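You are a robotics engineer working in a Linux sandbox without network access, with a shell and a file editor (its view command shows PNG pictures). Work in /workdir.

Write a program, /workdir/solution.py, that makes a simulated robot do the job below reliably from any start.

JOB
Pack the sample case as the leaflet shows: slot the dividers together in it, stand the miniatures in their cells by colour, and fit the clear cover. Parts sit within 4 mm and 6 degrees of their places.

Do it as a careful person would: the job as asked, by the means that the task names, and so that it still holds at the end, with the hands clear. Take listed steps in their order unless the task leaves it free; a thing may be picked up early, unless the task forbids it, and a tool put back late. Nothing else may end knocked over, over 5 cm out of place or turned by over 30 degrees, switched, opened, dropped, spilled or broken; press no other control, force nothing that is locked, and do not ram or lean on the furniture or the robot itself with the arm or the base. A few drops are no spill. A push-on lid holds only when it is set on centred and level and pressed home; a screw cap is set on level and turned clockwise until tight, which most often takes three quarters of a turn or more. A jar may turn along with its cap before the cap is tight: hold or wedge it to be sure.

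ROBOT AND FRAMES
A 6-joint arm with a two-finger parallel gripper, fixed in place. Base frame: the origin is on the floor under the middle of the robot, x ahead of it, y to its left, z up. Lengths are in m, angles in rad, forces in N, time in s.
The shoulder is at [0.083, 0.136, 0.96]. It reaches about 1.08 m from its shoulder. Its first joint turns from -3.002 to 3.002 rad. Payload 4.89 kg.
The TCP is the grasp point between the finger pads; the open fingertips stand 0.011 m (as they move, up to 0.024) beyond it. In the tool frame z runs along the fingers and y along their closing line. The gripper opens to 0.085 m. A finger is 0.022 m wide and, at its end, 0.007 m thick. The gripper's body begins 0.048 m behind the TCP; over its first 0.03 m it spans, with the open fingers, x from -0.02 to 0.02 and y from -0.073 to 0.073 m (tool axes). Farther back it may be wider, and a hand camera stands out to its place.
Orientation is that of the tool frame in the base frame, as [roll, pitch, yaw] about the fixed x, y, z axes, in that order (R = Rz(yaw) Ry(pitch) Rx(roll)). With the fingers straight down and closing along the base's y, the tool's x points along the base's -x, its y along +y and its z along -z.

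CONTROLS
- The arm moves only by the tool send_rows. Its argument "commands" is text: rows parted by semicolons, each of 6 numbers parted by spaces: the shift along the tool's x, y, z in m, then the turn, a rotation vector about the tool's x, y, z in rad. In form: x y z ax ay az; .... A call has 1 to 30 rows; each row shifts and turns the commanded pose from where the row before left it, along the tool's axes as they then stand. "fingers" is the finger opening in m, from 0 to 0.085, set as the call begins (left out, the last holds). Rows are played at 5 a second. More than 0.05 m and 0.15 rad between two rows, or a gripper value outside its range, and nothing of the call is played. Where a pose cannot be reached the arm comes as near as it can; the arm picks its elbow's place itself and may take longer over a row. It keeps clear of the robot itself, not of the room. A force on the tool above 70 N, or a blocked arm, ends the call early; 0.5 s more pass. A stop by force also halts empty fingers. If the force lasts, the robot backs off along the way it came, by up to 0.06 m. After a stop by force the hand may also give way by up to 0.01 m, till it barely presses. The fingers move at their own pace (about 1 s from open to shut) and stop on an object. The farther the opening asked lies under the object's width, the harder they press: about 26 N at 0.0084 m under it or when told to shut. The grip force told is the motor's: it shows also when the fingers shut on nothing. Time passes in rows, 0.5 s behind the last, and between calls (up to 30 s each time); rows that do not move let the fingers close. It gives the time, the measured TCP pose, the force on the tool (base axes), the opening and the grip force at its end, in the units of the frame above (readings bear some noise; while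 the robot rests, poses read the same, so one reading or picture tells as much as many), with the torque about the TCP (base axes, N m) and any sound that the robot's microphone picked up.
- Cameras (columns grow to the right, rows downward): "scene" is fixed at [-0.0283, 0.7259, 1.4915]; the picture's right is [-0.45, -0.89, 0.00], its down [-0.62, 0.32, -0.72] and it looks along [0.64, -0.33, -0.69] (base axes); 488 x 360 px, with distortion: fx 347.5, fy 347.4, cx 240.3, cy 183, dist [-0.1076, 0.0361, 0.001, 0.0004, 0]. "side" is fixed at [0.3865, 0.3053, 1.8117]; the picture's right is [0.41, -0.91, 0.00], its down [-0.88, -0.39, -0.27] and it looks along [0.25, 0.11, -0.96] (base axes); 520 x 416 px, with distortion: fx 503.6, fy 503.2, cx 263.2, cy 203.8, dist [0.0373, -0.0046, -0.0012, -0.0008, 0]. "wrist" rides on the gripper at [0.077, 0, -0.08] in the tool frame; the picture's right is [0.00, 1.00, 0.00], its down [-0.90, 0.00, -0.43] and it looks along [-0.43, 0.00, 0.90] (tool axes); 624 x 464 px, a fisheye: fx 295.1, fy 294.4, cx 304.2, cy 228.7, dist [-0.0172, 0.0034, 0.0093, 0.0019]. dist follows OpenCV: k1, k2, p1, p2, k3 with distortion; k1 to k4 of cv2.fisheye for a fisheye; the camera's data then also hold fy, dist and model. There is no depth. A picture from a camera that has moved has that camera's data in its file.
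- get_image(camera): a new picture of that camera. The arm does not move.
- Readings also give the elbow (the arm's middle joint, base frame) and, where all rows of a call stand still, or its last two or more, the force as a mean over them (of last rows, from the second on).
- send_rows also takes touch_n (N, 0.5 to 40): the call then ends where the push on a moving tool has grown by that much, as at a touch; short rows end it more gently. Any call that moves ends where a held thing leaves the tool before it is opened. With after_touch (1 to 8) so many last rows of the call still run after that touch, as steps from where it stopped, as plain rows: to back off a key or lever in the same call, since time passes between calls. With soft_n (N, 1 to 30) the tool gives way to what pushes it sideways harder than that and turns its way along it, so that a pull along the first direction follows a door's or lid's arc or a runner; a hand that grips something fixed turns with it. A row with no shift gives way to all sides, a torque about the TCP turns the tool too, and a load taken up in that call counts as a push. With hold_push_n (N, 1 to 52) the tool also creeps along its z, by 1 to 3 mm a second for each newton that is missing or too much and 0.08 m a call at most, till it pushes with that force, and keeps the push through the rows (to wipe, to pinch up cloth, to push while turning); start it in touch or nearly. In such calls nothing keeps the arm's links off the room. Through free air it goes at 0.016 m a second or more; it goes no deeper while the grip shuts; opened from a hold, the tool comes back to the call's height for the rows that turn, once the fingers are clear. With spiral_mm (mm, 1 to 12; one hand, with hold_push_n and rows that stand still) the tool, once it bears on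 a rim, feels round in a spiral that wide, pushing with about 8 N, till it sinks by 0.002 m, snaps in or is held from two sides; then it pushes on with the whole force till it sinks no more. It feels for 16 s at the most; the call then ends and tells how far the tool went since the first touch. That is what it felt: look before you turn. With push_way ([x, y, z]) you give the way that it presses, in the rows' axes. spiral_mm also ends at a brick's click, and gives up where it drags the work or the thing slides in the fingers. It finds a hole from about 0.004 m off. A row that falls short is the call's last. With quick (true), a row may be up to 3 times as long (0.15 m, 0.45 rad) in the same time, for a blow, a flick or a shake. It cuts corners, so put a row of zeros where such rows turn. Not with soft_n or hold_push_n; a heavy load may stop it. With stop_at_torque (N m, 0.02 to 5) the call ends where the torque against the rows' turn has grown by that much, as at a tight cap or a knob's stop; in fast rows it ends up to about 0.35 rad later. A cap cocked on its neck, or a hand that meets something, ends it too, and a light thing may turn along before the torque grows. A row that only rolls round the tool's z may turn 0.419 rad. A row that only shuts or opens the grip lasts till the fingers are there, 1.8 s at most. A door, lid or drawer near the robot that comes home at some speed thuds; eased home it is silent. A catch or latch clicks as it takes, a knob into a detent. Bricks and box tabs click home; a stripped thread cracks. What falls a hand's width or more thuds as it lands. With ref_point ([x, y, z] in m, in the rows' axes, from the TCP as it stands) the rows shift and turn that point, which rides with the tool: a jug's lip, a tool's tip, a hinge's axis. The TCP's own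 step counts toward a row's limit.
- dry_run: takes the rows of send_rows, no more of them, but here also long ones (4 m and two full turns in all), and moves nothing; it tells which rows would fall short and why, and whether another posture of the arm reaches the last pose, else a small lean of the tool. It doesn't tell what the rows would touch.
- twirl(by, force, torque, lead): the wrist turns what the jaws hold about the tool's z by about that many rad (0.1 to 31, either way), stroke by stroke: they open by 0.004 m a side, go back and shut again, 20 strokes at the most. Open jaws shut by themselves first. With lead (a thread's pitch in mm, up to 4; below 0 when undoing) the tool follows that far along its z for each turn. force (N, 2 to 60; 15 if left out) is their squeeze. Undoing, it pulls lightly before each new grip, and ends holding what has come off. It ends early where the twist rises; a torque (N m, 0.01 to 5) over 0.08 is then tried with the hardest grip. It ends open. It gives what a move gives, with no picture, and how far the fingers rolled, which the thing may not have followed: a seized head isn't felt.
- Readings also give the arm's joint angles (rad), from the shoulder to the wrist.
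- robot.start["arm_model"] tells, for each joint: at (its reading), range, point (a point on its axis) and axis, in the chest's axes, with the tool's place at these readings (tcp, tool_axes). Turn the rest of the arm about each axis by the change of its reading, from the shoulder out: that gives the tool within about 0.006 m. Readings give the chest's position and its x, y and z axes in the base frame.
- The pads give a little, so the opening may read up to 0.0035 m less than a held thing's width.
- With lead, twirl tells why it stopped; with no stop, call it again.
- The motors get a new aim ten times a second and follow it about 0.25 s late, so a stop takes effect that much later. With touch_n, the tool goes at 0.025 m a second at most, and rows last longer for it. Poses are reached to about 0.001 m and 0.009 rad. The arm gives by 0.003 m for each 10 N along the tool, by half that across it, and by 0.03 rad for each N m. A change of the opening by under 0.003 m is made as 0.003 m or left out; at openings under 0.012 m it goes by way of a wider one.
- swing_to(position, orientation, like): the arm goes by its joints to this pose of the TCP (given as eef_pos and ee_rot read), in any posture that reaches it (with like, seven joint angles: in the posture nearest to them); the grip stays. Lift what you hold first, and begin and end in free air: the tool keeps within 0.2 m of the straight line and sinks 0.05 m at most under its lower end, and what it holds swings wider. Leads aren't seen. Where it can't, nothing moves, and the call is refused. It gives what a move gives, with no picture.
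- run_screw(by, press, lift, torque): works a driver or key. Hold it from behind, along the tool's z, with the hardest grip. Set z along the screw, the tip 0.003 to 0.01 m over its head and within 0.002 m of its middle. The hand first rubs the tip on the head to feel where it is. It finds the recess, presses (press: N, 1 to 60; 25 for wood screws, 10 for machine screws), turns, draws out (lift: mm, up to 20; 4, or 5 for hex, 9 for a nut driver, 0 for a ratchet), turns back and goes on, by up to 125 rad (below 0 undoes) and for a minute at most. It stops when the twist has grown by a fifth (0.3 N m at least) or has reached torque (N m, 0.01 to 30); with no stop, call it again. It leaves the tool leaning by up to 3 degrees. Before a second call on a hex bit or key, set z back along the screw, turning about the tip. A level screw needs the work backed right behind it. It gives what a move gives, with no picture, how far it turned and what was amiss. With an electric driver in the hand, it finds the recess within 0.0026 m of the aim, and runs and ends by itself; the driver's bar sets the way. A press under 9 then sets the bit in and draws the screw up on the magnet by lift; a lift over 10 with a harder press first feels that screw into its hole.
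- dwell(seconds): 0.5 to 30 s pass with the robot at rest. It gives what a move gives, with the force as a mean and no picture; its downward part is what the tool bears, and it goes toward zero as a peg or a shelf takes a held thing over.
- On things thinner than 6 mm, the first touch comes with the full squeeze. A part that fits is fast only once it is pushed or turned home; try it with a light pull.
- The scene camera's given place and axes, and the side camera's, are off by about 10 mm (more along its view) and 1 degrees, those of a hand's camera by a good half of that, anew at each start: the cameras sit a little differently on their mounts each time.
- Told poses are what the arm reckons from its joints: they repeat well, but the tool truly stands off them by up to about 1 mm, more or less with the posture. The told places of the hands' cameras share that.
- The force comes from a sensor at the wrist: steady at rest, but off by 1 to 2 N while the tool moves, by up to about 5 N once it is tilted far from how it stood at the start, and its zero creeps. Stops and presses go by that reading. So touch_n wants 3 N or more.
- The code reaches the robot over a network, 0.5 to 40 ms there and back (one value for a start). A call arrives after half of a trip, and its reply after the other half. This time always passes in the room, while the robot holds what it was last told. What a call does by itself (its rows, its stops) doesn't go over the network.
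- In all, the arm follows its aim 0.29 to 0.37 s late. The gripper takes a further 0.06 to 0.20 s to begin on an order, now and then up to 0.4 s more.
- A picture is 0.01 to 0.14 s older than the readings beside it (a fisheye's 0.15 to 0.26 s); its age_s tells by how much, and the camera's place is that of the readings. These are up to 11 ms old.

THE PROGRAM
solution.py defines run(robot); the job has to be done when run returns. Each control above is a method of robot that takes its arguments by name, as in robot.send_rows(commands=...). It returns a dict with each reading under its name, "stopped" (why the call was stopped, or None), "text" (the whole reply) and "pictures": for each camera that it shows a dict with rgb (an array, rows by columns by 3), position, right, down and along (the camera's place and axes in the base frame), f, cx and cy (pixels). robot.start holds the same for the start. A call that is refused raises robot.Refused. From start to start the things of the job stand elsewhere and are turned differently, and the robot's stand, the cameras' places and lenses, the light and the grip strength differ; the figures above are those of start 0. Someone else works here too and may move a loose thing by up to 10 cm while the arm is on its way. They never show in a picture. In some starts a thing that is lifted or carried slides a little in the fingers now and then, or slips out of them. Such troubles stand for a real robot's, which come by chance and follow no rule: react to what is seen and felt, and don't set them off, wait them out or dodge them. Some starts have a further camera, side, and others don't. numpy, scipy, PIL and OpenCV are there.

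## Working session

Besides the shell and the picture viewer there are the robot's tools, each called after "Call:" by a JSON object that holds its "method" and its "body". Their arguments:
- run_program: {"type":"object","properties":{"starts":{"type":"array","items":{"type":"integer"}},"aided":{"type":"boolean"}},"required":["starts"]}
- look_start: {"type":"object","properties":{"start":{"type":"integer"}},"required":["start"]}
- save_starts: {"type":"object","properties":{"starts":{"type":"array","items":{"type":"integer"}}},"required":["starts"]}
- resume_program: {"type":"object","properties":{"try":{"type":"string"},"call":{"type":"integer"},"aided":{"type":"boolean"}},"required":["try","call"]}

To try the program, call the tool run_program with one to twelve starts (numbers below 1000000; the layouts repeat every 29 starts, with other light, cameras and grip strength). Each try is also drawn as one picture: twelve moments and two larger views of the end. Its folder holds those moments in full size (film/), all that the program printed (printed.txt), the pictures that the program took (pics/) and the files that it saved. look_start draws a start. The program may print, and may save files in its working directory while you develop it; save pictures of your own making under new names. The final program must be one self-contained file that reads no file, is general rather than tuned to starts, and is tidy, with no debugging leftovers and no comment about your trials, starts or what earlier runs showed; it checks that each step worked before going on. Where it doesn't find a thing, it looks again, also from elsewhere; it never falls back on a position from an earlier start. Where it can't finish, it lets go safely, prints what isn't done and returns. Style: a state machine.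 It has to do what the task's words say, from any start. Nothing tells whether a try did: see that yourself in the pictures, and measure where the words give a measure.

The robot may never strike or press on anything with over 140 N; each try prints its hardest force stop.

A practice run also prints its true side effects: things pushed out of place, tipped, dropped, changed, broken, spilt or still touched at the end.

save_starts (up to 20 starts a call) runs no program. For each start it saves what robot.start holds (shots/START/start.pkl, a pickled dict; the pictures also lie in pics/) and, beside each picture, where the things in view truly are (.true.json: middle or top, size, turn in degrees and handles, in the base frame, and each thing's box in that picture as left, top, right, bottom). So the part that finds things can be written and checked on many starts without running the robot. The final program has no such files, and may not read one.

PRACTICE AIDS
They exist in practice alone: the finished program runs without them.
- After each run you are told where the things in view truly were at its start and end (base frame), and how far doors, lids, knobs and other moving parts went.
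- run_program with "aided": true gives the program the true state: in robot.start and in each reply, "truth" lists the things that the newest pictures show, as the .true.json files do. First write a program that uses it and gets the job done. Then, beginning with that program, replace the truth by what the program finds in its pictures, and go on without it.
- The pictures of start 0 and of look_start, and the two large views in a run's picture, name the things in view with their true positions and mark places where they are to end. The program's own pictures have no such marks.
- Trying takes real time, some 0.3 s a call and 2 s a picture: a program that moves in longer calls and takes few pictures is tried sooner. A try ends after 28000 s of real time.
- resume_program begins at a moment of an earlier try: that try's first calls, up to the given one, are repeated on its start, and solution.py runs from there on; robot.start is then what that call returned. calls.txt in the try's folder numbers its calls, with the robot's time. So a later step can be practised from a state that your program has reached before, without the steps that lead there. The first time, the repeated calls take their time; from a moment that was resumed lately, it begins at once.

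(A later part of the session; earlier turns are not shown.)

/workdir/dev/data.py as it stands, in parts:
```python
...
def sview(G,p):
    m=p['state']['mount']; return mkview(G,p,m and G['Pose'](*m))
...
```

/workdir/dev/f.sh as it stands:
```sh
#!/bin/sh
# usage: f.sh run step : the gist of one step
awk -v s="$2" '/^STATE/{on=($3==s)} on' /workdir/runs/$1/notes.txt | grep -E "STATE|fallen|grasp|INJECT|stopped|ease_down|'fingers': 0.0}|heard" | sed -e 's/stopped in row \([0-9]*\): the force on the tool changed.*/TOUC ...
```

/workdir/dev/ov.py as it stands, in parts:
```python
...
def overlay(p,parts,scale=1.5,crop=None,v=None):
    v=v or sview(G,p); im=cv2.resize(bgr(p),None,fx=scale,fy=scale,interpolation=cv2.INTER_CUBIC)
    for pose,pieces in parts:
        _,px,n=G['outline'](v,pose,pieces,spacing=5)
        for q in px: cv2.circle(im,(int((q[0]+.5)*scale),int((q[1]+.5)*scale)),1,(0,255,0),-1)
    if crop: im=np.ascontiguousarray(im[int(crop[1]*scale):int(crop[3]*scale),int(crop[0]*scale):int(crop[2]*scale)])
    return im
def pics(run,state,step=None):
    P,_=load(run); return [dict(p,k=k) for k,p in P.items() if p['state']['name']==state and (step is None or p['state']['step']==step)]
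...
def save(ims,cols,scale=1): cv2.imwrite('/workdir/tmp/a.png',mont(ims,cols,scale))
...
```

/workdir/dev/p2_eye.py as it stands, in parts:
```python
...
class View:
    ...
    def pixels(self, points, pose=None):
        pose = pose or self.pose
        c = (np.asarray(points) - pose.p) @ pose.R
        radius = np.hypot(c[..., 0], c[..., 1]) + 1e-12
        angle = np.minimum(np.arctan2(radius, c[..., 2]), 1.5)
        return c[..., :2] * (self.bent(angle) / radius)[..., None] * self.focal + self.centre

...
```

Call:
{"method": "run_program", "body": {"starts": [44,51,5,13,19,38], "aided": true}}

```text
start 44: the program ran to its end; ended at 821 s after 383 calls; force stops 0; side effects: none; picture: runs/037_start44/film.png
truly, at the start (base frame, m): sample case middle [0.648, 0.486, 0.767], turned -44.0 degrees; long divider middle [0.905, 0.41, 0.768], turned -45.0 degrees; long divider middle [0.926, 0.431, 0.768], turned -45.0 degrees; short divider middle [0.841, 0.346, 0.768], turned -45.0 degrees; short divider middle [0.863, 0.368, 0.768], turned -45.0 degrees; short divider middle [0.884, 0.389, 0.768], turned -45.0 degrees; red miniature middle [0.447, 0.859, 0.789], turned 71.0 degrees; red miniature middle [0.352, 0.738, 0.789], turned 44.0 degrees; red miniature middle [0.493, 0.568, 0.789], turned 93.0 degrees; blue miniature middle [0.22, 0.723, 0.789], turned -120.0 degrees; blue miniature middle [0.316, 0.662, 0.789], turned 180.0 degrees; blue miniature middle [0.53, 0.781, 0.789], turned -31.0 degrees; green miniature middle [0.264, 0.793, 0.789], turned -147.0 degrees; green miniature middle [0.632, 0.691, 0.789], turned 95.0 degrees; green miniature middle [0.535, 0.705, 0.789], turned -130.0 degrees; white miniature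 middle [0.479, 0.952, 0.789], turned 132.0 degrees
truly, at the end (base frame, m): sample case middle [0.65, 0.486, 0.767], turned -44.0 degrees; long divider middle [0.665, 0.502, 0.77], turned 136.0 degrees; long divider middle [0.635, 0.47, 0.77], turned -44.0 degrees; short divider middle [0.681, 0.456, 0.77], turned -134.0 degrees; short divider middle [0.65, 0.486, 0.77], turned 46.0 degrees; short divider middle [0.619, 0.516, 0.77], turned 46.0 degrees; red miniature middle [0.447, 0.859, 0.789], turned 71.0 degrees; red miniature middle [0.352, 0.738, 0.789], turned 44.0 degrees; red miniature middle [0.493, 0.568, 0.789], turned 93.0 degrees; blue miniature middle [0.22, 0.723, 0.789], turned -120.0 degrees; blue miniature middle [0.316, 0.662, 0.789], turned 180.0 degrees; blue miniature middle [0.53, 0.781, 0.789], turned -31.0 degrees; green miniature middle [0.264, 0.793, 0.789], turned -147.0 degrees; green miniature middle [0.632, 0.691, 0.789], turned 95.0 degrees; green miniature middle [0.535, 0.705, 0.789], turned -130.0 degrees; white miniature middle [0.479, 0.952, 0.789], turned 132.0 degrees
drops {0: 0.31, 2: 0.36, 4: 0.36}
Cannot finish: STOP
Not in place: red miniature, red miniature, red miniature, blue miniature, blue miniature, blue miniature, green miniature, green miniature, green miniature, white miniature, white miniature, white miniature, cover
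MB 401 calls 383 pics 77 real 573 repeats {'take0': 2, 'carry0': 3, 'choose0': 2, 'size_up_divider0': 2, 'size_up_divider1': 2, 'plan_rescue1': 2, 'take1': 3, 'set_aside1': 3, 'choose1': 3, 'carry1': 3, 'square_up1': 2, 'slot_in1': 2, 'approach2': 2, 'take2': 3, 'carry2': 3, 'choose2': 3, 'carry3': 2, 'approach4': 2, 'take4': 4, 'carry4': 3, 'choose4': 4, 'size_up_divider4': 2, 'plan_rescue4': 2, 'set_aside4': 2}

start 51: the program ran to its end; ended at 936 s after 469 calls; force stops 0; side effects: none; picture: runs/037_start51/film.png
truly, at the start (base frame, m): sample case middle [0.577, 0.393, 0.767], turned -137.0 degrees; long divider middle [0.795, 0.309, 0.768], turned -45.0 degrees; long divider middle [0.82, 0.326, 0.768], turned -45.0 degrees; short divider middle [0.735, 0.241, 0.768], turned -45.0 degrees; short divider middle [0.757, 0.262, 0.768], turned -45.0 degrees; short divider middle [0.778, 0.283, 0.768], turned -45.0 degrees; red miniature middle [0.339, 0.639, 0.789], turned -49.0 degrees; red miniature middle [0.187, 0.681, 0.789], turned -131.0 degrees; red miniature middle [0.429, 0.526, 0.789], turned -48.0 degrees; blue miniature middle [0.217, 0.598, 0.789], turned 14.0 degrees; blue miniature middle [0.316, 0.438, 0.789], turned -21.0 degrees; blue miniature middle [0.363, 0.574, 0.789], turned 150.0 degrees; green miniature middle [0.38, 0.71, 0.789], turned -130.0 degrees; green miniature middle [0.496, 0.632, 0.789], turned -150.0 degrees; green miniature middle [0.411, 0.355, 0.789], turned 160.0 degrees; white miniature middle [0.421, 0.832, 0.789], turned -164.0 degrees
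truly, at the end (base frame, m): sample case middle [0.577, 0.393, 0.767], turned -138.0 degrees; long divider middle [0.562, 0.409, 0.77], turned 42.0 degrees; long divider middle [0.765, 0.3, 0.784], turned -45.0 degrees; short divider middle [0.735, 0.241, 0.768], turned -45.0 degrees; short divider middle [0.757, 0.262, 0.768], turned -45.0 degrees; short divider middle [0.777, 0.283, 0.768], turned -45.0 degrees; red miniature middle [0.339, 0.639, 0.789], turned -49.0 degrees; red miniature middle [0.187, 0.681, 0.789], turned -131.0 degrees; red miniature middle [0.429, 0.526, 0.789], turned -48.0 degrees; blue miniature middle [0.217, 0.598, 0.789], turned 14.0 degrees; blue miniature middle [0.316, 0.438, 0.789], turned -21.0 degrees; blue miniature middle [0.363, 0.574, 0.789], turned 150.0 degrees; green miniature middle [0.38, 0.71, 0.789], turned -130.0 degrees; green miniature middle [0.496, 0.632, 0.789], turned -150.0 degrees; green miniature middle [0.411, 0.355, 0.789], turned 160.0 degrees; white miniature middle [0.421, 0.832, 0.789], turned -164.0 degrees
drops {1: 0.4, 2: 0.24, 3: 0.25}
Cannot finish: too many tries to read the rack
Not in place: long divider, short divider, short divider, short divider, red miniature, red miniature, red miniature, blue miniature, blue miniature, blue miniature, green miniature, green miniature, green miniature, white miniature, white miniature, white miniature, cover
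MB 548 calls 469 pics 204 real 765 repeats {'carry0': 2, 'approach1': 10, 'take1': 7, 'choose1': 18, 'size_up_divider1': 13, 'survey1': 9, 'take_stock1': 9, 'read_rack1': 9}

start 5: the program ran to its end; ended at 728 s after 381 calls; force stops 0; side effects: none; picture: runs/037_start5/film.png
truly, at the start (base frame, m): sample case middle [0.509, 0.454, 0.767], turned 42.0 degrees; long divider middle [0.799, 0.375, 0.768], turned -45.0 degrees; long divider middle [0.82, 0.396, 0.768], turned -45.0 degrees; short divider middle [0.735, 0.311, 0.768], turned -45.0 degrees; short divider middle [0.756, 0.333, 0.768], turned -45.0 degrees; short divider middle [0.778, 0.354, 0.768], turned -46.0 degrees; red miniature middle [0.333, 0.699, 0.789], turned 156.0 degrees; red miniature middle [0.192, 0.729, 0.789], turned -53.0 degrees; red miniature middle [0.441, 0.617, 0.789], turned 101.0 degrees; blue miniature middle [0.179, 0.61, 0.789], turned -49.0 degrees; blue miniature middle [0.239, 0.536, 0.789], turned 161.0 degrees; blue miniature middle [0.408, 0.776, 0.789], turned -136.0 degrees; green miniature middle [0.258, 0.781, 0.789], turned -124.0 degrees; green miniature middle [0.52, 0.641, 0.789], turned -133.0 degrees; green miniature middle [0.335, 0.544, 0.789], turned 66.0 degrees; white miniature middle [0.349, 0.862, 0.789], turned -31.0 degrees
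truly, at the end (base frame, m): sample case middle [0.507, 0.455, 0.767], turned 42.0 degrees; long divider middle [0.521, 0.439, 0.77], turned -138.0 degrees; long divider middle [0.492, 0.472, 0.77], turned 42.0 degrees; short divider middle [0.507, 0.455, 0.77], turned -48.0 degrees; short divider middle [0.474, 0.426, 0.77], turned -48.0 degrees; short divider middle [0.539, 0.484, 0.77], turned 131.0 degrees; red miniature middle [0.333, 0.699, 0.789], turned 156.0 degrees; red miniature middle [0.192, 0.729, 0.789], turned -53.0 degrees; red miniature middle [0.441, 0.617, 0.789], turned 101.0 degrees; blue miniature middle [0.179, 0.61, 0.789], turned -49.0 degrees; blue miniature middle [0.239, 0.536, 0.789], turned 161.0 degrees; blue miniature middle [0.408, 0.776, 0.789], turned -136.0 degrees; green miniature middle [0.258, 0.781, 0.789], turned -124.0 degrees; green miniature middle [0.52, 0.641, 0.789], turned -133.0 degrees; green miniature middle [0.335, 0.544, 0.789], turned 66.0 degrees; white miniature middle [0.349, 0.862, 0.789], turned -31.0 degrees
drops {0: 0.96, 1: 0.35, 4: 0.33}
Cannot finish: STOP
Not in place: red miniature, red miniature, red miniature, blue miniature, blue miniature, blue miniature, green miniature, green miniature, green miniature, white miniature, white miniature, white miniature, cover
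MB 408 calls 381 pics 76 real 575 repeats {'approach0': 2, 'take0': 4, 'carry0': 3, 'choose0': 4, 'size_up_divider0': 2, 'plan_rescue0': 2, 'set_aside0': 2, 'approach1': 2, 'take1': 3, 'carry1': 3, 'choose1': 3, 'size_up_divider1': 2, 'carry2': 2, 'carry3': 2, 'approach4': 2, 'take4': 4, 'carry4': 3, 'choose4': 4, 'size_up_divider4': 3, 'plan_rescue4': 2, 'set_aside4': 2}

start 13: the program ran to its end; ended at 652 s after 370 calls; force stops 0; side effects: none; picture: runs/037_start13/film.png
truly, at the start (base frame, m): sample case middle [0.686, 0.402, 0.767], turned 9.0 degrees; long divider middle [0.94, 0.304, 0.768], turned -45.0 degrees; long divider middle [0.962, 0.325, 0.768], turned -45.0 degrees; short divider middle [0.877, 0.24, 0.768], turned -45.0 degrees; short divider middle [0.898, 0.262, 0.768], turned -45.0 degrees; short divider middle [0.919, 0.283, 0.768], turned -45.0 degrees; red miniature middle [0.509, 0.625, 0.789], turned -37.0 degrees; red miniature middle [0.398, 0.632, 0.789], turned -159.0 degrees; red miniature middle [0.563, 0.563, 0.789], turned 19.0 degrees; blue miniature middle [0.276, 0.624, 0.789], turned -46.0 degrees; blue miniature middle [0.345, 0.559, 0.789], turned -147.0 degrees; blue miniature middle [0.662, 0.669, 0.789], turned -33.0 degrees; green miniature middle [0.343, 0.668, 0.789], turned 79.0 degrees; green miniature middle [0.722, 0.597, 0.789], turned 23.0 degrees; green miniature middle [0.528, 0.5, 0.789], turned 66.0 degrees; white miniature middle [0.554, 0.698, 0.789], turned 7.0 degrees
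truly, at the end (base frame, m): sample case middle [0.687, 0.403, 0.767], turned 10.0 degrees; long divider middle [0.69, 0.381, 0.77], turned -171.0 degrees; long divider middle [0.683, 0.425, 0.77], turned 9.0 degrees; short divider middle [0.687, 0.403, 0.77], turned 99.0 degrees; short divider middle [0.644, 0.396, 0.77], turned 99.0 degrees; short divider middle [0.73, 0.41, 0.77], turned 99.0 degrees; red miniature middle [0.509, 0.625, 0.789], turned -37.0 degrees; red miniature middle [0.398, 0.632, 0.789], turned -159.0 degrees; red miniature middle [0.563, 0.563, 0.789], turned 19.0 degrees; blue miniature middle [0.276, 0.624, 0.789], turned -46.0 degrees; blue miniature middle [0.345, 0.559, 0.789], turned -147.0 degrees; blue miniature middle [0.662, 0.669, 0.789], turned -33.0 degrees; green miniature middle [0.343, 0.668, 0.789], turned 79.0 degrees; green miniature middle [0.722, 0.597, 0.789], turned 23.0 degrees; green miniature middle [0.528, 0.5, 0.789], turned 66.0 degrees; white miniature middle [0.554, 0.698, 0.789], turned 7.0 degrees
drops {0: 0.23, 2: 0.23, 4: 0.36}
Cannot finish: STOP
Not in place: red miniature, red miniature, red miniature, blue miniature, blue miniature, blue miniature, green miniature, green miniature, green miniature, white miniature, white miniature, white miniature, cover
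MB 402 calls 370 pics 65 real 506 repeats {'approach0': 2, 'take0': 3, 'carry0': 3, 'choose0': 3, 'size_up_divider0': 2, 'set_aside0': 2, 'carry1': 3, 'square_up1': 2, 'slot_in1': 2, 'approach2': 2, 'take2': 2, 'carry2': 3, 'choose2': 3, 'carry3': 2, 'approach4': 2, 'take4': 3, 'carry4': 3, 'choose4': 3}

start 19: the program ran to its end; ended at 1051 s after 528 calls; force stops 0; side effects: none; picture: runs/037_start19/film.png
truly, at the start (base frame, m): sample case middle [0.514, 0.395, 0.767], turned -165.0 degrees; long divider middle [0.799, 0.304, 0.768], turned -45.0 degrees; long divider middle [0.82, 0.325, 0.768], turned -45.0 degrees; short divider middle [0.735, 0.24, 0.768], turned -45.0 degrees; short divider middle [0.757, 0.262, 0.768], turned -45.0 degrees; short divider middle [0.778, 0.283, 0.768], turned -45.0 degrees; red miniature middle [0.294, 0.686, 0.789], turned 38.0 degrees; red miniature middle [0.142, 0.678, 0.789], turned -176.0 degrees; red miniature middle [0.489, 0.652, 0.789], turned -44.0 degrees; blue miniature middle [0.176, 0.626, 0.789], turned -41.0 degrees; blue miniature middle [0.192, 0.528, 0.789], turned 105.0 degrees; blue miniature middle [0.396, 0.674, 0.789], turned -36.0 degrees; green miniature middle [0.229, 0.757, 0.789], turned 103.0 degrees; green miniature middle [0.404, 0.502, 0.789], turned -113.0 degrees; green miniature middle [0.326, 0.566, 0.789], turned -67.0 degrees; white miniature middle [0.432, 0.739, 0.789], turned -179.0 degrees
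truly, at the end (base frame, m): sample case middle [0.51, 0.397, 0.767], turned -166.0 degrees; long divider middle [0.516, 0.375, 0.77], turned 14.0 degrees; long divider middle [0.505, 0.418, 0.77], turned 14.0 degrees; short divider middle [0.51, 0.397, 0.77], turned 104.0 degrees; short divider middle [0.468, 0.386, 0.77], turned 105.0 degrees; short divider middle [0.553, 0.408, 0.77], turned 105.0 degrees; red miniature middle [0.294, 0.686, 0.789], turned 38.0 degrees; red miniature middle [0.142, 0.678, 0.789], turned -176.0 degrees; red miniature middle [0.489, 0.652, 0.789], turned -44.0 degrees; blue miniature middle [0.176, 0.626, 0.789], turned -41.0 degrees; blue miniature middle [0.192, 0.528, 0.789], turned 105.0 degrees; blue miniature middle [0.396, 0.674, 0.789], turned -36.0 degrees; green miniature middle [0.229, 0.757, 0.789], turned 103.0 degrees; green miniature middle [0.404, 0.502, 0.789], turned -113.0 degrees; green miniature middle [0.326, 0.566, 0.789], turned -67.0 degrees; white miniature middle [0.432, 0.739, 0.789], turned -179.0 degrees
drops {0: 0.39, 3: 0.31, 4: 0.72}
Cannot finish: STOP
Not in place: red miniature, red miniature, red miniature, blue miniature, blue miniature, blue miniature, green miniature, green miniature, green miniature, white miniature, white miniature, white miniature, cover
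MB 478 calls 528 pics 121 real 791 repeats {'approach0': 2, 'take0': 3, 'carry0': 3, 'choose0': 3, 'size_up_divider0': 2, 'carry1': 2, 'carry2': 2, 'approach3': 6, 'take3': 10, 'carry3': 9, 'choose3': 12, 'size_up_divider3': 6, 'plan_rescue3': 6, 'set_aside3': 7, 'square_up3': 3, 'survey3': 2, 'take_stock3': 2, 'read_rack3': 2, 'approach4': 2, 'take4': 3, 'carry4': 3, 'choose4': 3}

start 38: the program ran to its end; ended at 646 s after 321 calls; force stops 0; side effects: none; picture: runs/037_start38/film.png
truly, at the start (base frame, m): sample case middle [0.648, 0.289, 0.767], turned -43.0 degrees; long divider middle [0.905, 0.198, 0.768], turned -45.0 degrees; long divider middle [0.926, 0.219, 0.768], turned -45.0 degrees; short divider middle [0.841, 0.134, 0.768], turned -45.0 degrees; short divider middle [0.863, 0.156, 0.768], turned -45.0 degrees; short divider middle [0.884, 0.177, 0.768], turned -45.0 degrees; red miniature middle [0.445, 0.511, 0.789], turned 54.0 degrees; red miniature middle [0.398, 0.638, 0.789], turned -39.0 degrees; red miniature middle [0.64, 0.467, 0.789], turned -67.0 degrees; blue miniature middle [0.269, 0.483, 0.789], turned -166.0 degrees; blue miniature middle [0.3, 0.395, 0.789], turned 175.0 degrees; blue miniature middle [0.583, 0.618, 0.789], turned -144.0 degrees; green miniature middle [0.339, 0.588, 0.789], turned -47.0 degrees; green miniature middle [0.497, 0.548, 0.789], turned 92.0 degrees; green miniature middle [0.474, 0.327, 0.789], turned 173.0 degrees; white miniature middle [0.459, 0.689, 0.789], turned 134.0 degrees
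truly, at the end (base frame, m): sample case middle [0.649, 0.29, 0.767], turned -43.0 degrees; long divider middle [0.633, 0.274, 0.77], turned -43.0 degrees; long divider middle [0.663, 0.306, 0.77], turned -43.0 degrees; short divider middle [0.648, 0.29, 0.77], turned 47.0 degrees; short divider middle [0.616, 0.32, 0.77], turned -133.0 degrees; short divider middle [0.884, 0.177, 0.768], turned -45.0 degrees; red miniature middle [0.445, 0.511, 0.789], turned 54.0 degrees; red miniature middle [0.398, 0.638, 0.789], turned -39.0 degrees; red miniature middle [0.64, 0.467, 0.789], turned -67.0 degrees; blue miniature middle [0.269, 0.483, 0.789], turned -166.0 degrees; blue miniature middle [0.3, 0.395, 0.789], turned 175.0 degrees; blue miniature middle [0.583, 0.618, 0.789], turned -144.0 degrees; green miniature middle [0.339, 0.588, 0.789], turned -47.0 degrees; green miniature middle [0.497, 0.548, 0.789], turned 92.0 degrees; green miniature middle [0.474, 0.327, 0.789], turned 173.0 degrees; white miniature middle [0.459, 0.689, 0.789], turned 134.0 degrees
drops {0: 0.21, 1: 0.18, 3: 0.38}
Cannot finish: STOP
Not in place: short divider, red miniature, red miniature, red miniature, blue miniature, blue miniature, blue miniature, green miniature, green miniature, green miniature, white miniature, white miniature, white miniature, cover
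MB 396 calls 321 pics 72 real 474 repeats {'approach0': 2, 'take0': 3, 'carry0': 3, 'choose0': 3, 'size_up_divider0': 2, 'approach1': 2, 'take1': 4, 'carry1': 3, 'choose1': 4, 'size_up_divider1': 2, 'plan_rescue1': 2, 'set_aside1': 2, 'carry2': 2, 'approach3': 2, 'take3': 3, 'carry3': 3, 'choose3': 3, 'size_up_divider3': 3}
```

```bash
cd /workdir/dev; ./f.sh 037_start51 1 | cut -c1-200 | head -40; echo =====; ./f.sh 037_start19 3 | cut -c1-200 | grep -v ease_down | head -60
```

```text
@approach @take  #64 t110 1 {'fingers': 0.0} [821. 324.2 781. ] F [0.64 0.59 0.75] w2.9 
@carry  INJECT drop at row 4 of 19
 #67 t114 3 {'fingers': 0.05} [728.1 312.3 900.4] F [0.3 0. 0.3] w49.6 heard: thud
 #68 t116 1 {'fingers': 0.0} [728.1 312.3 900.4] F [ 0.03 -0.26 0.18] w0.0 
@recover @choose @size_up_divider  fallen long 0.22 [747. 316. 784.] tilt 16 err [-18.2 17.3 -0.4] true tilt 16
@survey @take_stock @read_rack @choose @size_up_divider  fallen short 0.32 [768. 317. 770.] tilt 90 err [-8.8 34.6 2. ] true tilt 4
@size_up_divider  fallen short 0.30 [768. 308. 792.] tilt 39 err [-8.7 26.3 23.8] true tilt 4
@size_up_divider  fallen short 0.31 [828. 241. 760.] tilt 122 err [ 50.7 -41.2 -8.5] true tilt 4
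@survey @take_stock @read_rack @choose @approach @take  #166 t320 8 t5.0 [761.6 294.4 801.3] F [0.4 0.1 1. ] w16.3 TOUCH r6
@choose @approach @take  #172 t327 8 t5.0 [761.6 294.8 795.5] F [-0.4 -0.3 -0.1] w16.3 TOUCH r7
@choose @size_up_divider  fallen long 0.15 [654. 387. 777.] tilt 15 err [ 92.1 -21.9 6.6] true tilt 0
@survey @take_stock @read_rack @choose @approach @take  #207 t405 1 {'fingers': 0.0} [763.9 297.4 781.7] F [3.14 2.54 0.77] w6.1 
@choose @approach @take  #214 t420 1 {'fingers': 0.0} [765.4 297.8 780.7] F [-1.92 -1.02 0.76] w6.1 
@choose @approach @take  #221 t438 1 {'fingers': 0.0} [779.9 283.8 781.4] F [-3.2 -2.84 1.53] w6.1 
@choose @size_up_divider  fallen long 0.23 [766. 300. 791.] tilt 7 err [ 0.5 -0.4 7.2] true tilt 0
@survey @take_stock @read_rack @choose @size_up_divider  fallen short 0.28 [789. 326. 778.] tilt 129 err [10.8 43.5 10.4] true tilt 0
@size_up_divider  fallen short 0.30 [799. 295. 788.] tilt 130 err [20.8 11.6 19.8] true tilt 0
@size_up_divider  fallen short 0.31 [826. 241. 763.] tilt 123 err [ 48.1 -41.5 -5.3] true tilt 0
@survey @take_stock @read_rack @choose @size_up_divider  fallen long 0.17 [733. 309. 749.] tilt 62 err [-32.9 8.9 -34.6] true tilt 0
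@survey @take_stock @read_rack @choose @approach @take  #364 t734 1 {'fingers': 0.0} [764.7 297.6 781.5] F [2.92 2. 0.77] w6.1 
@choose @approach @choose @survey @take_stock @read_rack @choose @size_up_divider  fallen short 0.32 [733. 230. 781.] tilt 5 err [ -1.7 -11.4 12.9] true tilt 0
@size_up_divider  fallen short 0.28 [823. 243. 771.] tilt 123 err [ 45.5 -40. 3.4] true tilt 1
@size_up_divider  fallen short 0.32 [796. 329. 760.] tilt 117 err [18.9 46.1 -8. ] true tilt 1
@survey @take_stock @read_rack @choose @approach @choose @approach @choose @survey @take_stock @read_rack 
=====
@approach @take  #181 t328 1 {'fingers': 0.0} [756.1 262.2 781.2] F [-0.55 -0.03 0.9 ] w2.9 
@carry  INJECT drop at row 3 of 27
 #184 t332 3 {'fingers': 0.05} [668.8 241.9 900.1] F [-0.7 0.3 0.3] w49.7 heard: thud
 #185 t334 1 {'fingers': 0.0} [668.8 241.9 900.1] F [-0.59 0.25 0.35] w0.0 
@recover @choose @size_up_divider  fallen short 0.54 [704. 233. 763.] tilt 48 err [-0.4 -0.3 7.8] true tilt 129
@plan_rescue  grasp lack 0.0 thick 44 tilt 49 phi 90 slant 0.67 extra 0 at [-63. 6. 22.]
@take  #201 t380 1 {'fingers': 0.0} [661.3 293.8 792.8] F [-1.37 0.18 -0.88] w3.2 
@choose @size_up_divider  fallen short 0.57 [702. 232. 764.] tilt 53 err [-0.2 -0.2 10. ] true tilt 124
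@plan_rescue  grasp lack 0.0 thick 44 tilt 49 phi 90 slant 0.60 extra 0 at [-63. 6. 22.]
@take  #220 t440 1 {'fingers': 0.0} [654.1 289.8 788.7] F [-1.08 0.58 -0.61] w3.2 
@choose @size_up_divider  fallen short 0.70 [702. 232. 753.] tilt 128 err [0.9 0.1 0.4] true tilt 123
@plan_rescue  grasp lack 0.0 thick 3 tilt 30 phi 180 slant -0.50 extra 33 at [43. -0. 9.]
@take  #238 t497 1 {'fingers': 0.0} [740.3 212.8 786. ] F [-1.22 -0.11 0.07] w4.4 
@set_aside @set_aside  #246 t509 5 t6.0 [643.8 65.9 869.9] F [-2. -0.5 -0.5] w3.2 TOUCH r5
@choose @size_up_divider  fallen short 0.76 [603. 87. 814.] tilt 90 err [-0.3 -0.9 1.2] true tilt 90
@plan_rescue  grasp lack 0.0 thick 44 tilt 44 phi 80 slant 0.24 extra 0 at [-45. -2. 23.]
@take  #263 t554 1 {'fingers': 0.0} [625.6 30.4 836.9] F [-4.02 -2.42 13.67] w25.6 
@choose @size_up_divider  fallen short 0.72 [613. 91. 814.] tilt 90 err [-0.7 -1. 1.4] true tilt 90
@plan_rescue  grasp lack 1.6 thick 44 tilt 0 phi 90 slant -0.01 extra 0 at [58. 1. 22.]
@take  #280 t599 1 {'fingers': 0.0} [586.9 142.1 834.8] F [-0.71 -0.4 1.35] w43.9 
@choose @size_up_divider  fallen short 0.77 [594. 74. 814.] tilt 89 err [ 0.1 -0.2 1.1] true tilt 90
@plan_rescue  grasp lack 0.0 thick 3 tilt 54 phi 0 slant -0.81 extra 50 at [-29. -0. 38.]
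@take  #307 t658 1 {'fingers': 0.0} [599.2 41.6 841.6] F [-0.27 -0.73 3.9 ] w4.4 
@set_aside  #312 t672 6 t5.0 [783.2 328.4 828.4] F [-0.8 -0.3 1.4] w2.9 TOUCH r6
 #313 t674 17 t8.0 [783.5 328.5 828.1] F [-0.7 -0.6 1.1] w3.2 TOUCH r5
 #316 t677 5 t6.0 [778.4 324.5 828.2] F [-0.6 -0.5 1.5] w3.2 TOUCH r5
 #319 t680 4 t6.0 [779.3 324.1 827.9] F [-0.4 -0.7 1.3] w3.2 TOUCH r3
 #322 t682 4 t6.0 [779.3 323.9 827.9] F [-0.2 -0.4 1.1] w3.2 TOUCH r3
 #325 t685 4 t6.0 [778. 323.7 827.7] F [-0.6 -0.5 1.3] w3.2 TOUCH r3
 #329 t690 5 t6.0 [779.7 325.1 811.6] F [-0.9 -0.4 1.4] w3.2 TOUCH r5
@choose @approach @choose @approach @take  #338 t706 1 {'fingers': 0.0} [786.6 274.1 781.8] F [-0.53 -0.6 1.42] w2.9 
@carry @square_up  #344 t718 16 t20.0 [424.9 374.4 829.5] F [-0.6 -0.6 2. ] w2.9 TOUCH r10
@carry @carry @set_aside  #351 t732 16 t8.0 [773. 296.8 798. ] F [-0.8 -0.8 1.5] w2.9 TOUCH r7
 #355 t737 5 t6.0 [769.1 291.7 781.8] F [-0.6 -0.2 1.4] w2.9 TOUCH r5
@survey @take_stock @read_rack @choose @approach @choose @approach @take  #380 t786 1 {'fingers': 0.0} [786.2 275.4 781.7] F [-1.31 -1.01 1.11] w2.9 
@carry @square_up  #386 t797 16 t20.0 [424.9 374.7 829.3] F [-0.4 -0.3 1.8] w2.9 TOUCH r9
@carry @carry @set_aside  #393 t812 16 t8.0 [816.3 337.8 797.6] F [-0.9 -0.8 1.7] w2.9 TOUCH r7
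 #397 t817 5 t6.0 [811.8 334.1 781.7] F [-1.1 -0.7 1.3] w2.9 TOUCH r5
@survey @take_stock @read_rack @choose @approach @take  #434 t883 1 {'fingers': 0.0} [802.6 301.4 781.9] F [-0.86 -0.5 1.03] w2.9 
@carry @square_up  #440 t894 16 t20.0 [424.9 373.8 829.8] F [-0.5 -0.5 2.3] w2.9 TOUCH r10
@carry @slot_in  #455 t917 5 t6.0 [467.6 385.8 783.7] F [-0.2 -0.6 1.8] w2.9 TOUCH r5
@press_divider  #458 t922 13 {'fingers': 0.0} [467.8 385.7 847.1] F [-0.6 -0.4 0.8] w0.0 
 #460 t926 6 t8.0 [468.4 386. 816.6] F [-0.9 -0.5 1.9] w0.0 TOUCH r6
@choose 
```

```bash
cd /workdir/dev; sed -n 1,191p p3b_fallen.py
```

```text
# ---------------------------------------------------------------- parts that have fallen

def probes(xs, zs):
    """Points in a part's x-z plane, on both sides of its z axis; a width may be a function of the height (mm)."""
    return np.array([(side * (x(z) if callable(x) else x), 0, z) for x in xs for z in zs for side in (-1, 1)]) * MM


def miniature_marks(colour):
    """Its body, its cap and, last, its base."""
    body, heights = "ivory" if colour == "white" else colour, range(10, 70, 11)
    return [(body, 0.6, probes([4, lambda z: 12.5 + z / 22], heights)),
            (body, -0.6, probes([lambda z: 17.5 + z / 22], heights)),
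            ("gold", 0.4, probes([2, 6.5], (83, 89, 95))), ("gold", -0.4, probes([11.5], (85, 93))),
            (body, 0.25, lathe((12, 0))[::4])]


# Where each kind of divider has its notches: how far along it, and how high their middles are (mm).
NOTCHES = {"long": ((-44, 0, 44), 33), "short": ((-22, 22), 11)}


def divider_marks(kind):
    half, (notches, z) = DIVIDERS[kind] / 2 / MM, NOTCHES[kind]
    notches = [notch for notch in notches if notch >= 0]
    between = [at for at in np.arange(half - 6, 0, -10.5) if min(abs(at - notch) for notch in notches) > 5]
    face = np.vstack([probes(between, (6, 22, 38)), probes(notches, (44 - z,))])
    rim = np.vstack([probes(between, (0, 44)), probes([half], (6, 17, 27, 38))])
    return [(name, weight, points + [0, 1.5 * MM, 0]) for name, weight, points in (
        ("birch" if kind == "long" else "tan", 0.4, face), ("rim", -0.6, face), ("rim", 0.3, rim),
        ("slit", 0.3, probes(notches, z + np.array([-8, -3, 3, 8]))))]


def notches_of(part):
    places, z = NOTCHES[part.kind]
    return [part.pose(box((x - 4.5, x + 4.5), 4, (z - 13, z + 13))) for x in places]


def cover_marks():
    frame = [np.linspace(bar[0] + 1.55 * MM, bar[-1] - 1.55 * MM, int(np.ptp(bar, axis=0).max() / 0.02))
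             for bar in cover_bars()]
    return [("bar", 1.2, np.vstack(frame)), ("gold", 0.2, probes((5, 16), (78, 90)))]


# Where something must show on a part (positive weight) and where it must not; and points that can't be in other things.
MARKS = {"cover": cover_marks(), **{colour: miniature_marks(colour) for colour in COLOURS},
         **{kind: divider_marks(kind) for kind in DIVIDERS}}
CORES = {"cover": np.vstack([box(195, 151, (0, 72)), box(100, 80, (70, 72))]),
         **{colour: probes([0], range(15, 95, 15)) for colour in COLOURS},
         **{kind: probes([0, length / 5 / MM, length / 2.5 / MM], (2, 42)) for kind, length in DIVIDERS.items()}}


def resemblance(views, kind, origins, axes, roofs):
    """How well the views bear out each of many poses of a part, unless it would float or stick in other things."""
    total, weights = 0, 0.2
    for view in views:
        frames, sight = axes.copy(), unit(view.pose.p - origins - axes @ CORES[kind].mean(axis=0))
        shares = np.ones((len(MARKS[kind]), len(axes)))
        if kind in COLOURS:
            frames[:, :, 0] = unit(np.cross(axes[:, :, 2], sight))
            frames[:, :, 1] = np.cross(axes[:, :, 2], frames[:, :, 0])
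            shares[-1] = ramp(-(axes[:, :, 2] * sight).sum(axis=1), 0.55, 0.75)
        elif kind in DIVIDERS:
            facing = (axes[:, :, 1] * sight).sum(axis=1)
            frames[:, :, 1] *= np.sign(facing)[:, None]
            shares *= ramp(np.abs(facing), 0.15, 0.7)
        for share, (name, weight, points) in zip(shares, MARKS[kind]):
            values, clear = view.at(name, origins[:, None] + points @ frames.swapaxes(1, 2))
            total = total + share * weight * (values * clear).mean(axis=1)
            weights = weights + share * max(weight, 0) * np.maximum(clear.mean(axis=1), 0.7 * (kind in DIVIDERS))
    gaps = roofs.over(origins[:, None] + CORES[kind] @ axes.swapaxes(1, 2)) + 0.015 * (kind in DIVIDERS)
    return total / weights - 0.6 * ramp(gaps, 6 * MM, -4 * MM).mean(axis=1) - 0.4 * ramp(gaps.min(axis=1), 0.025, 0.05)


def rate(views, part, roofs):
    return resemblance(views, part.kind, part.pose.p[None], part.pose.R[None], roofs)[0]


def home_in(views, part, roofs, shift, swing, freedom=1):
    """Narrows a random search down on the pose that resembles the views most; returns the part and its score."""
    middle, pose, chance = CORES[part.kind].mean(axis=0), part.pose, np.random.default_rng(0)
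    for spread in 0.75 ** np.arange(8):
        twists = spread * chance.normal(size=(240, 6)) * np.repeat([shift, swing], 3) * freedom
        axes = pose.R @ Rotation.from_rotvec(twists[:, 3:]).as_matrix()
        scores = resemblance(views, part.kind, pose(middle + twists[:, :3]) - axes @ middle, axes, roofs)
        pose = (pose @ Pose(middle)).nudged(twists[np.argsort(-scores)[:16]].mean(axis=0)) @ Pose(-middle)
    part = Part(part.kind, pose, True)
    return part, rate(views, part, roofs)


def find_caps(views, centre, radius, highest=0.15):
    """The middles of gold spots of a cap's size at any height, from where the views' rays to them cross."""
    plan, heights = Plan(centre, radius, 3 * MM, 0.02), np.arange(0.01, highest, 7 * MM)
    stencil, scores = plan.stencil(0, [(1, (12, 12), None), (-0.7, (44, 44), (32, 32))]), []
    for height in heights:
        gold, clear = each(views, "gold", plan.points(height))
        scores.append(cv2.filter2D((gold * clear).sum(axis=0) / (clear.sum(axis=0) + 0.6), -1, stencil))
    scores, caps = np.array(scores), []

    def vouches(view, spot):
        gold, clear = view.at("gold", spot + probes([0, 4], (-3, 3))[None])
        ray = unit(spot - view.pose.p)
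        return (gold * clear).mean() > 0.4 and all(np.linalg.norm(np.cross(ray, cap - spot)) > 0.014 for cap in caps)

    for index in plan.peaks(scores.max(axis=0), 0.02, 0.3, 60):
        spot = plan.points(heights[scores[:, index[0], index[1]].argmax()])[index]
        if sum(vouches(view, spot) for view in views) >= 2:
            caps.append(spot)
    return caps


def gold_at(views, spot):
    """For each view that shows a spot, whether there is something golden."""
    gold, clear = each(views, "gold", spot + np.vstack([box(12, 12, 12), box(5, 5, 5)])[None])
    return gold.max(axis=(1, 2))[clear.min(axis=(1, 2)) == 1] >= 0.4


def find_fallen_miniature(views, cap, roofs, colours):
    """The miniature that a cap belongs to, and its score; most likely it lies on the table, but it may lean anyhow."""
    def search(origins, axes, freedom):
        scores = {colour: resemblance(views, colour, origins, axes, roofs) for colour in colours}
        colour = max(colours, key=lambda name: scores[name].max())
        best = scores[colour].argmax()
        return home_in(views, Part(colour, Pose(origins[best], axes[best])), roofs, 5 * MM, 0.12, freedom)

    axes = Rotation.random(900, random_state=0).as_matrix()
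    leaning = search(cap - axes @ CAP_MIDDLE, axes, 1)
    axes = np.array([turn(yaw * DEG * UP) @ ON_ITS_SIDE.R for yaw in range(0, 360, 4)])
    origins = (cap - axes @ CAP_MIDDLE) * [1, 1, 0] + (roofs.table + ON_ITS_SIDE.p[2]) * UP
    lying = search(origins, axes, (0, 1, 1, 1, 0, 0))
    return lying if cap[2] < roofs.table + 0.05 and lying[1] > max(leaning[1] - 0.08, 0.25) else leaning


def find_fallen_cover(views, centre, roofs):
    """The cover near a place, however it leans, searched for around gold spots that may be its knob."""
    spots = [spot for spot in find_caps(views, centre, 0.18, 0.2) if roofs.over(spot) > 5 * MM]
    if not spots:
        return None
    chance, count = np.random.default_rng(0), 40000
    axes = Rotation.from_euler("zyx", chance.uniform(-1, 1, (count, 3)) * [math.pi / 2, 0.75, 0.75]).as_matrix()
    origins = chance.choice(spots, count) + chance.normal(0, 6 * MM, (count, 3)) - axes @ KNOB.mean(axis=0)
    scores = np.concatenate([resemblance(views, "cover", origins[k:k + 4000], axes[k:k + 4000], roofs)
                             for k in range(0, count, 4000)])
    guess, _ = max((home_in(views, Part("cover", Pose(origins[k], axes[k])), roofs, 8 * MM, 0.1)
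                    for k in np.argsort(-scores)[:12]), key=lambda find: find[1])
    found = fit(views, guess.pose, LOOKS["cover"], (0.01, 0.01, 0.01, 0.1, 0.1, 0.1), (6, 4, 3, 2))
    astray = found.pose.R[2, 2] < 0.999 or found.pose.p[2] > centre[2] + 4 * MM
    return Part("cover", found.pose, astray) if found.support > 0.45 else None


def notch_pairs(view, centre, radius, chance):
    """Random pairs of points, a cell apart, that lie on a view's rays to dark slits."""
    plan = Plan(centre, radius, 1.5 * MM, 0.01)
    points = plan.points(0.03)
    slit = np.prod(view.at("slit", points), axis=0)
    score = cv2.GaussianBlur(slit, (0, 0), 2.5) - cv2.GaussianBlur(slit, (0, 0), 6)
    rays = np.array([points[index] - view.pose.p for index in plan.peaks(score, 0.014, 0.03, 50)] + [-UP])
    heights = centre[2] + chance.uniform(0, 0.09, (300000, 1)) + chance.normal(0, 4 * MM, (300000, 2))
    rays = rays[chance.integers(len(rays), size=heights.shape)]
    pairs = view.pose.p + rays * ((heights - view.pose.p[2]) / rays[:, :, 2])[:, :, None]
    return pairs[np.abs(np.linalg.norm(pairs[:, 1] - pairs[:, 0], axis=1) - CELL) < 1.5 * MM]


def find_fallen_divider(views, suspect, table, known):
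    """A divider in any pose near a suspected one that is none of the known things, and its score."""
    kind, centre = suspect.kind, Pose(suspect.middle).at_height(table).p
    chance, guesses, roofs = np.random.default_rng(0), [suspect], Roofs(known, table)

    def novelty(middles):
        return math.prod(ramp(np.linalg.norm(middles - part.middle, axis=-1), 0.008, 0.014)
                         for part in known if part.kind == kind)

    def best(parts):
        finds = [home_in(views, part, roofs, 4 * MM, 0.12) for part in parts]
        return max(((part, score * novelty(part.middle)) for part, score in finds), key=lambda find: find[1])

    for view in views:
        view.hide_behind([part for part in known if part.kind in ("case", "rack", *DIVIDERS)])
        view.blank(view.clear, [notch for part in known if part.kind in DIVIDERS for notch in notches_of(part)])
    for view in views:
        pairs = notch_pairs(view, centre, 0.15, chance)
        along, roll = unit(pairs[:, 1] - pairs[:, 0]), chance.uniform(-2.2, 2.2, (len(pairs), 1))
        level = unit(np.cross(UP, along))
        normal = level * np.cos(roll) + np.cross(along, level) * np.sin(roll)
        axes = np.dstack([along, normal, np.cross(along, normal)])
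        origins = pairs[:, 0] - axes @ np.array([NOTCHES[kind][0][0], 0, NOTCHES[kind][1]]) * MM
        scores = resemblance(views, kind, origins, axes, roofs) + novelty(origins + axes[:, :, 2] * DIVIDER_HEIGHT / 2)
        guesses += [Part(kind, Pose(origins[k], axes[k])) for k in np.argsort(-scores)[:4]]
    top = best(guesses)[0].pose @ Pose(DIVIDER_HEIGHT * UP)
    return best(Part(kind, top.nudged(np.array([shift * CELL, 0, 0, roll * DEG, 0, 0])) @ Pose(-DIVIDER_HEIGHT * UP))
                for shift, roll in ((0, 0), (0, 20), (0, -20), (1, 0), (-1, 0)))
```

```bash
cd /workdir/dev; cat ov.py | head -60; grep -n "PIC\|STATE" /workdir/runs/037_start51/notes.txt | sed -n '/size_up_divider/,+8p' | head -10; ls /workdir/runs/037_start51/pics | head -5
```

```text
from data import *
G=solution(); Pose=G['Pose']
def overlay(p,parts,scale=1.5,crop=None,v=None):
    v=v or sview(G,p); im=cv2.resize(bgr(p),None,fx=scale,fy=scale,interpolation=cv2.INTER_CUBIC)
    for pose,pieces in parts:
        _,px,n=G['outline'](v,pose,pieces,spacing=5)
        for q in px: cv2.circle(im,(int((q[0]+.5)*scale),int((q[1]+.5)*scale)),1,(0,255,0),-1)
    if crop: im=np.ascontiguousarray(im[int(crop[1]*scale):int(crop[3]*scale),int(crop[0]*scale):int(crop[2]*scale)])
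    return im
def pics(run,state,step=None):
    P,_=load(run); return [dict(p,k=k) for k,p in P.items() if p['state']['name']==state and (step is None or p['state']['step']==step)]
def truecase(p):
    o=[o for o in p['truth'] if o['name']=='sample case'][0]; return Pose.level([*o['centre'][:2],0.74],o['yaw']*np.pi/180)
def save(ims,cols,scale=1): cv2.imwrite('/workdir/tmp/a.png',mont(ims,cols,scale))
def edges(p,v,pose,look,scale=2,reach=4,crop=None,gain=1.6):
    im=cv2.resize(np.clip((bgr(p)/255.)**0.7*255*1.0,0,255).astype(np.uint8),None,fx=scale,fy=scale,interpolation=cv2.INTER_CUBIC)
    _,px,n=G['outline'](v,pose,look.pieces,spacing=4)
    off,found=G['find_edges'](v,look.contrast,px,n,reach,look.least)
    for q,m,o,f in zip(px,n,off,found):
        c=(0,0,255) if not f else (0,255,0) if abs(o)<1 else (0,255,255); a=q+(o*m if f else 0)
        cv2.circle(im,(int((a[0]+.5)*scale),int((a[1]+.5)*scale)),1,c,-1)
    if crop is None:
        lo=np.maximum(px.min(0)-15,0).astype(int); hi=(px.max(0)+15).astype(int); crop=(*lo,*hi)
    return np.ascontiguousarray(im[int(crop[1]*scale):int(crop[3]*scale),int(crop[0]*scale):int(crop[2]*scale)])
116:STATE size_up_divider 1 long
118:  PIC 19
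120:  PIC 20
122:  PIC 21
124:  PIC 22
126:  PIC 23
128:  PIC 24
130:STATE survey 1 long
132:  PIC 25
158:STATE size_up_divider 1 short
000_scene.json
000_scene.png
000_side.json
000_side.png
000_wrist.json
```

```bash
cd /workdir/dev; cat > t73.py <<'E'
from ov import *
ps=pics('037_start51','size_up_divider',1)[:6]; ims=[]
for p in ps:
    v=sview(G,p); c=v.pixels(np.array([[0.765,0.3,0.784]]))[0]; x,y=int(c[0]),int(c[1]); x=max(x,110); y=min(max(y,90),374)
    ims.append(overlay(p,[],2,(x-110,y-90,x+110,y+90)))
save(ims,3)
E
python3 t73.py
```

```text
(no output)
```

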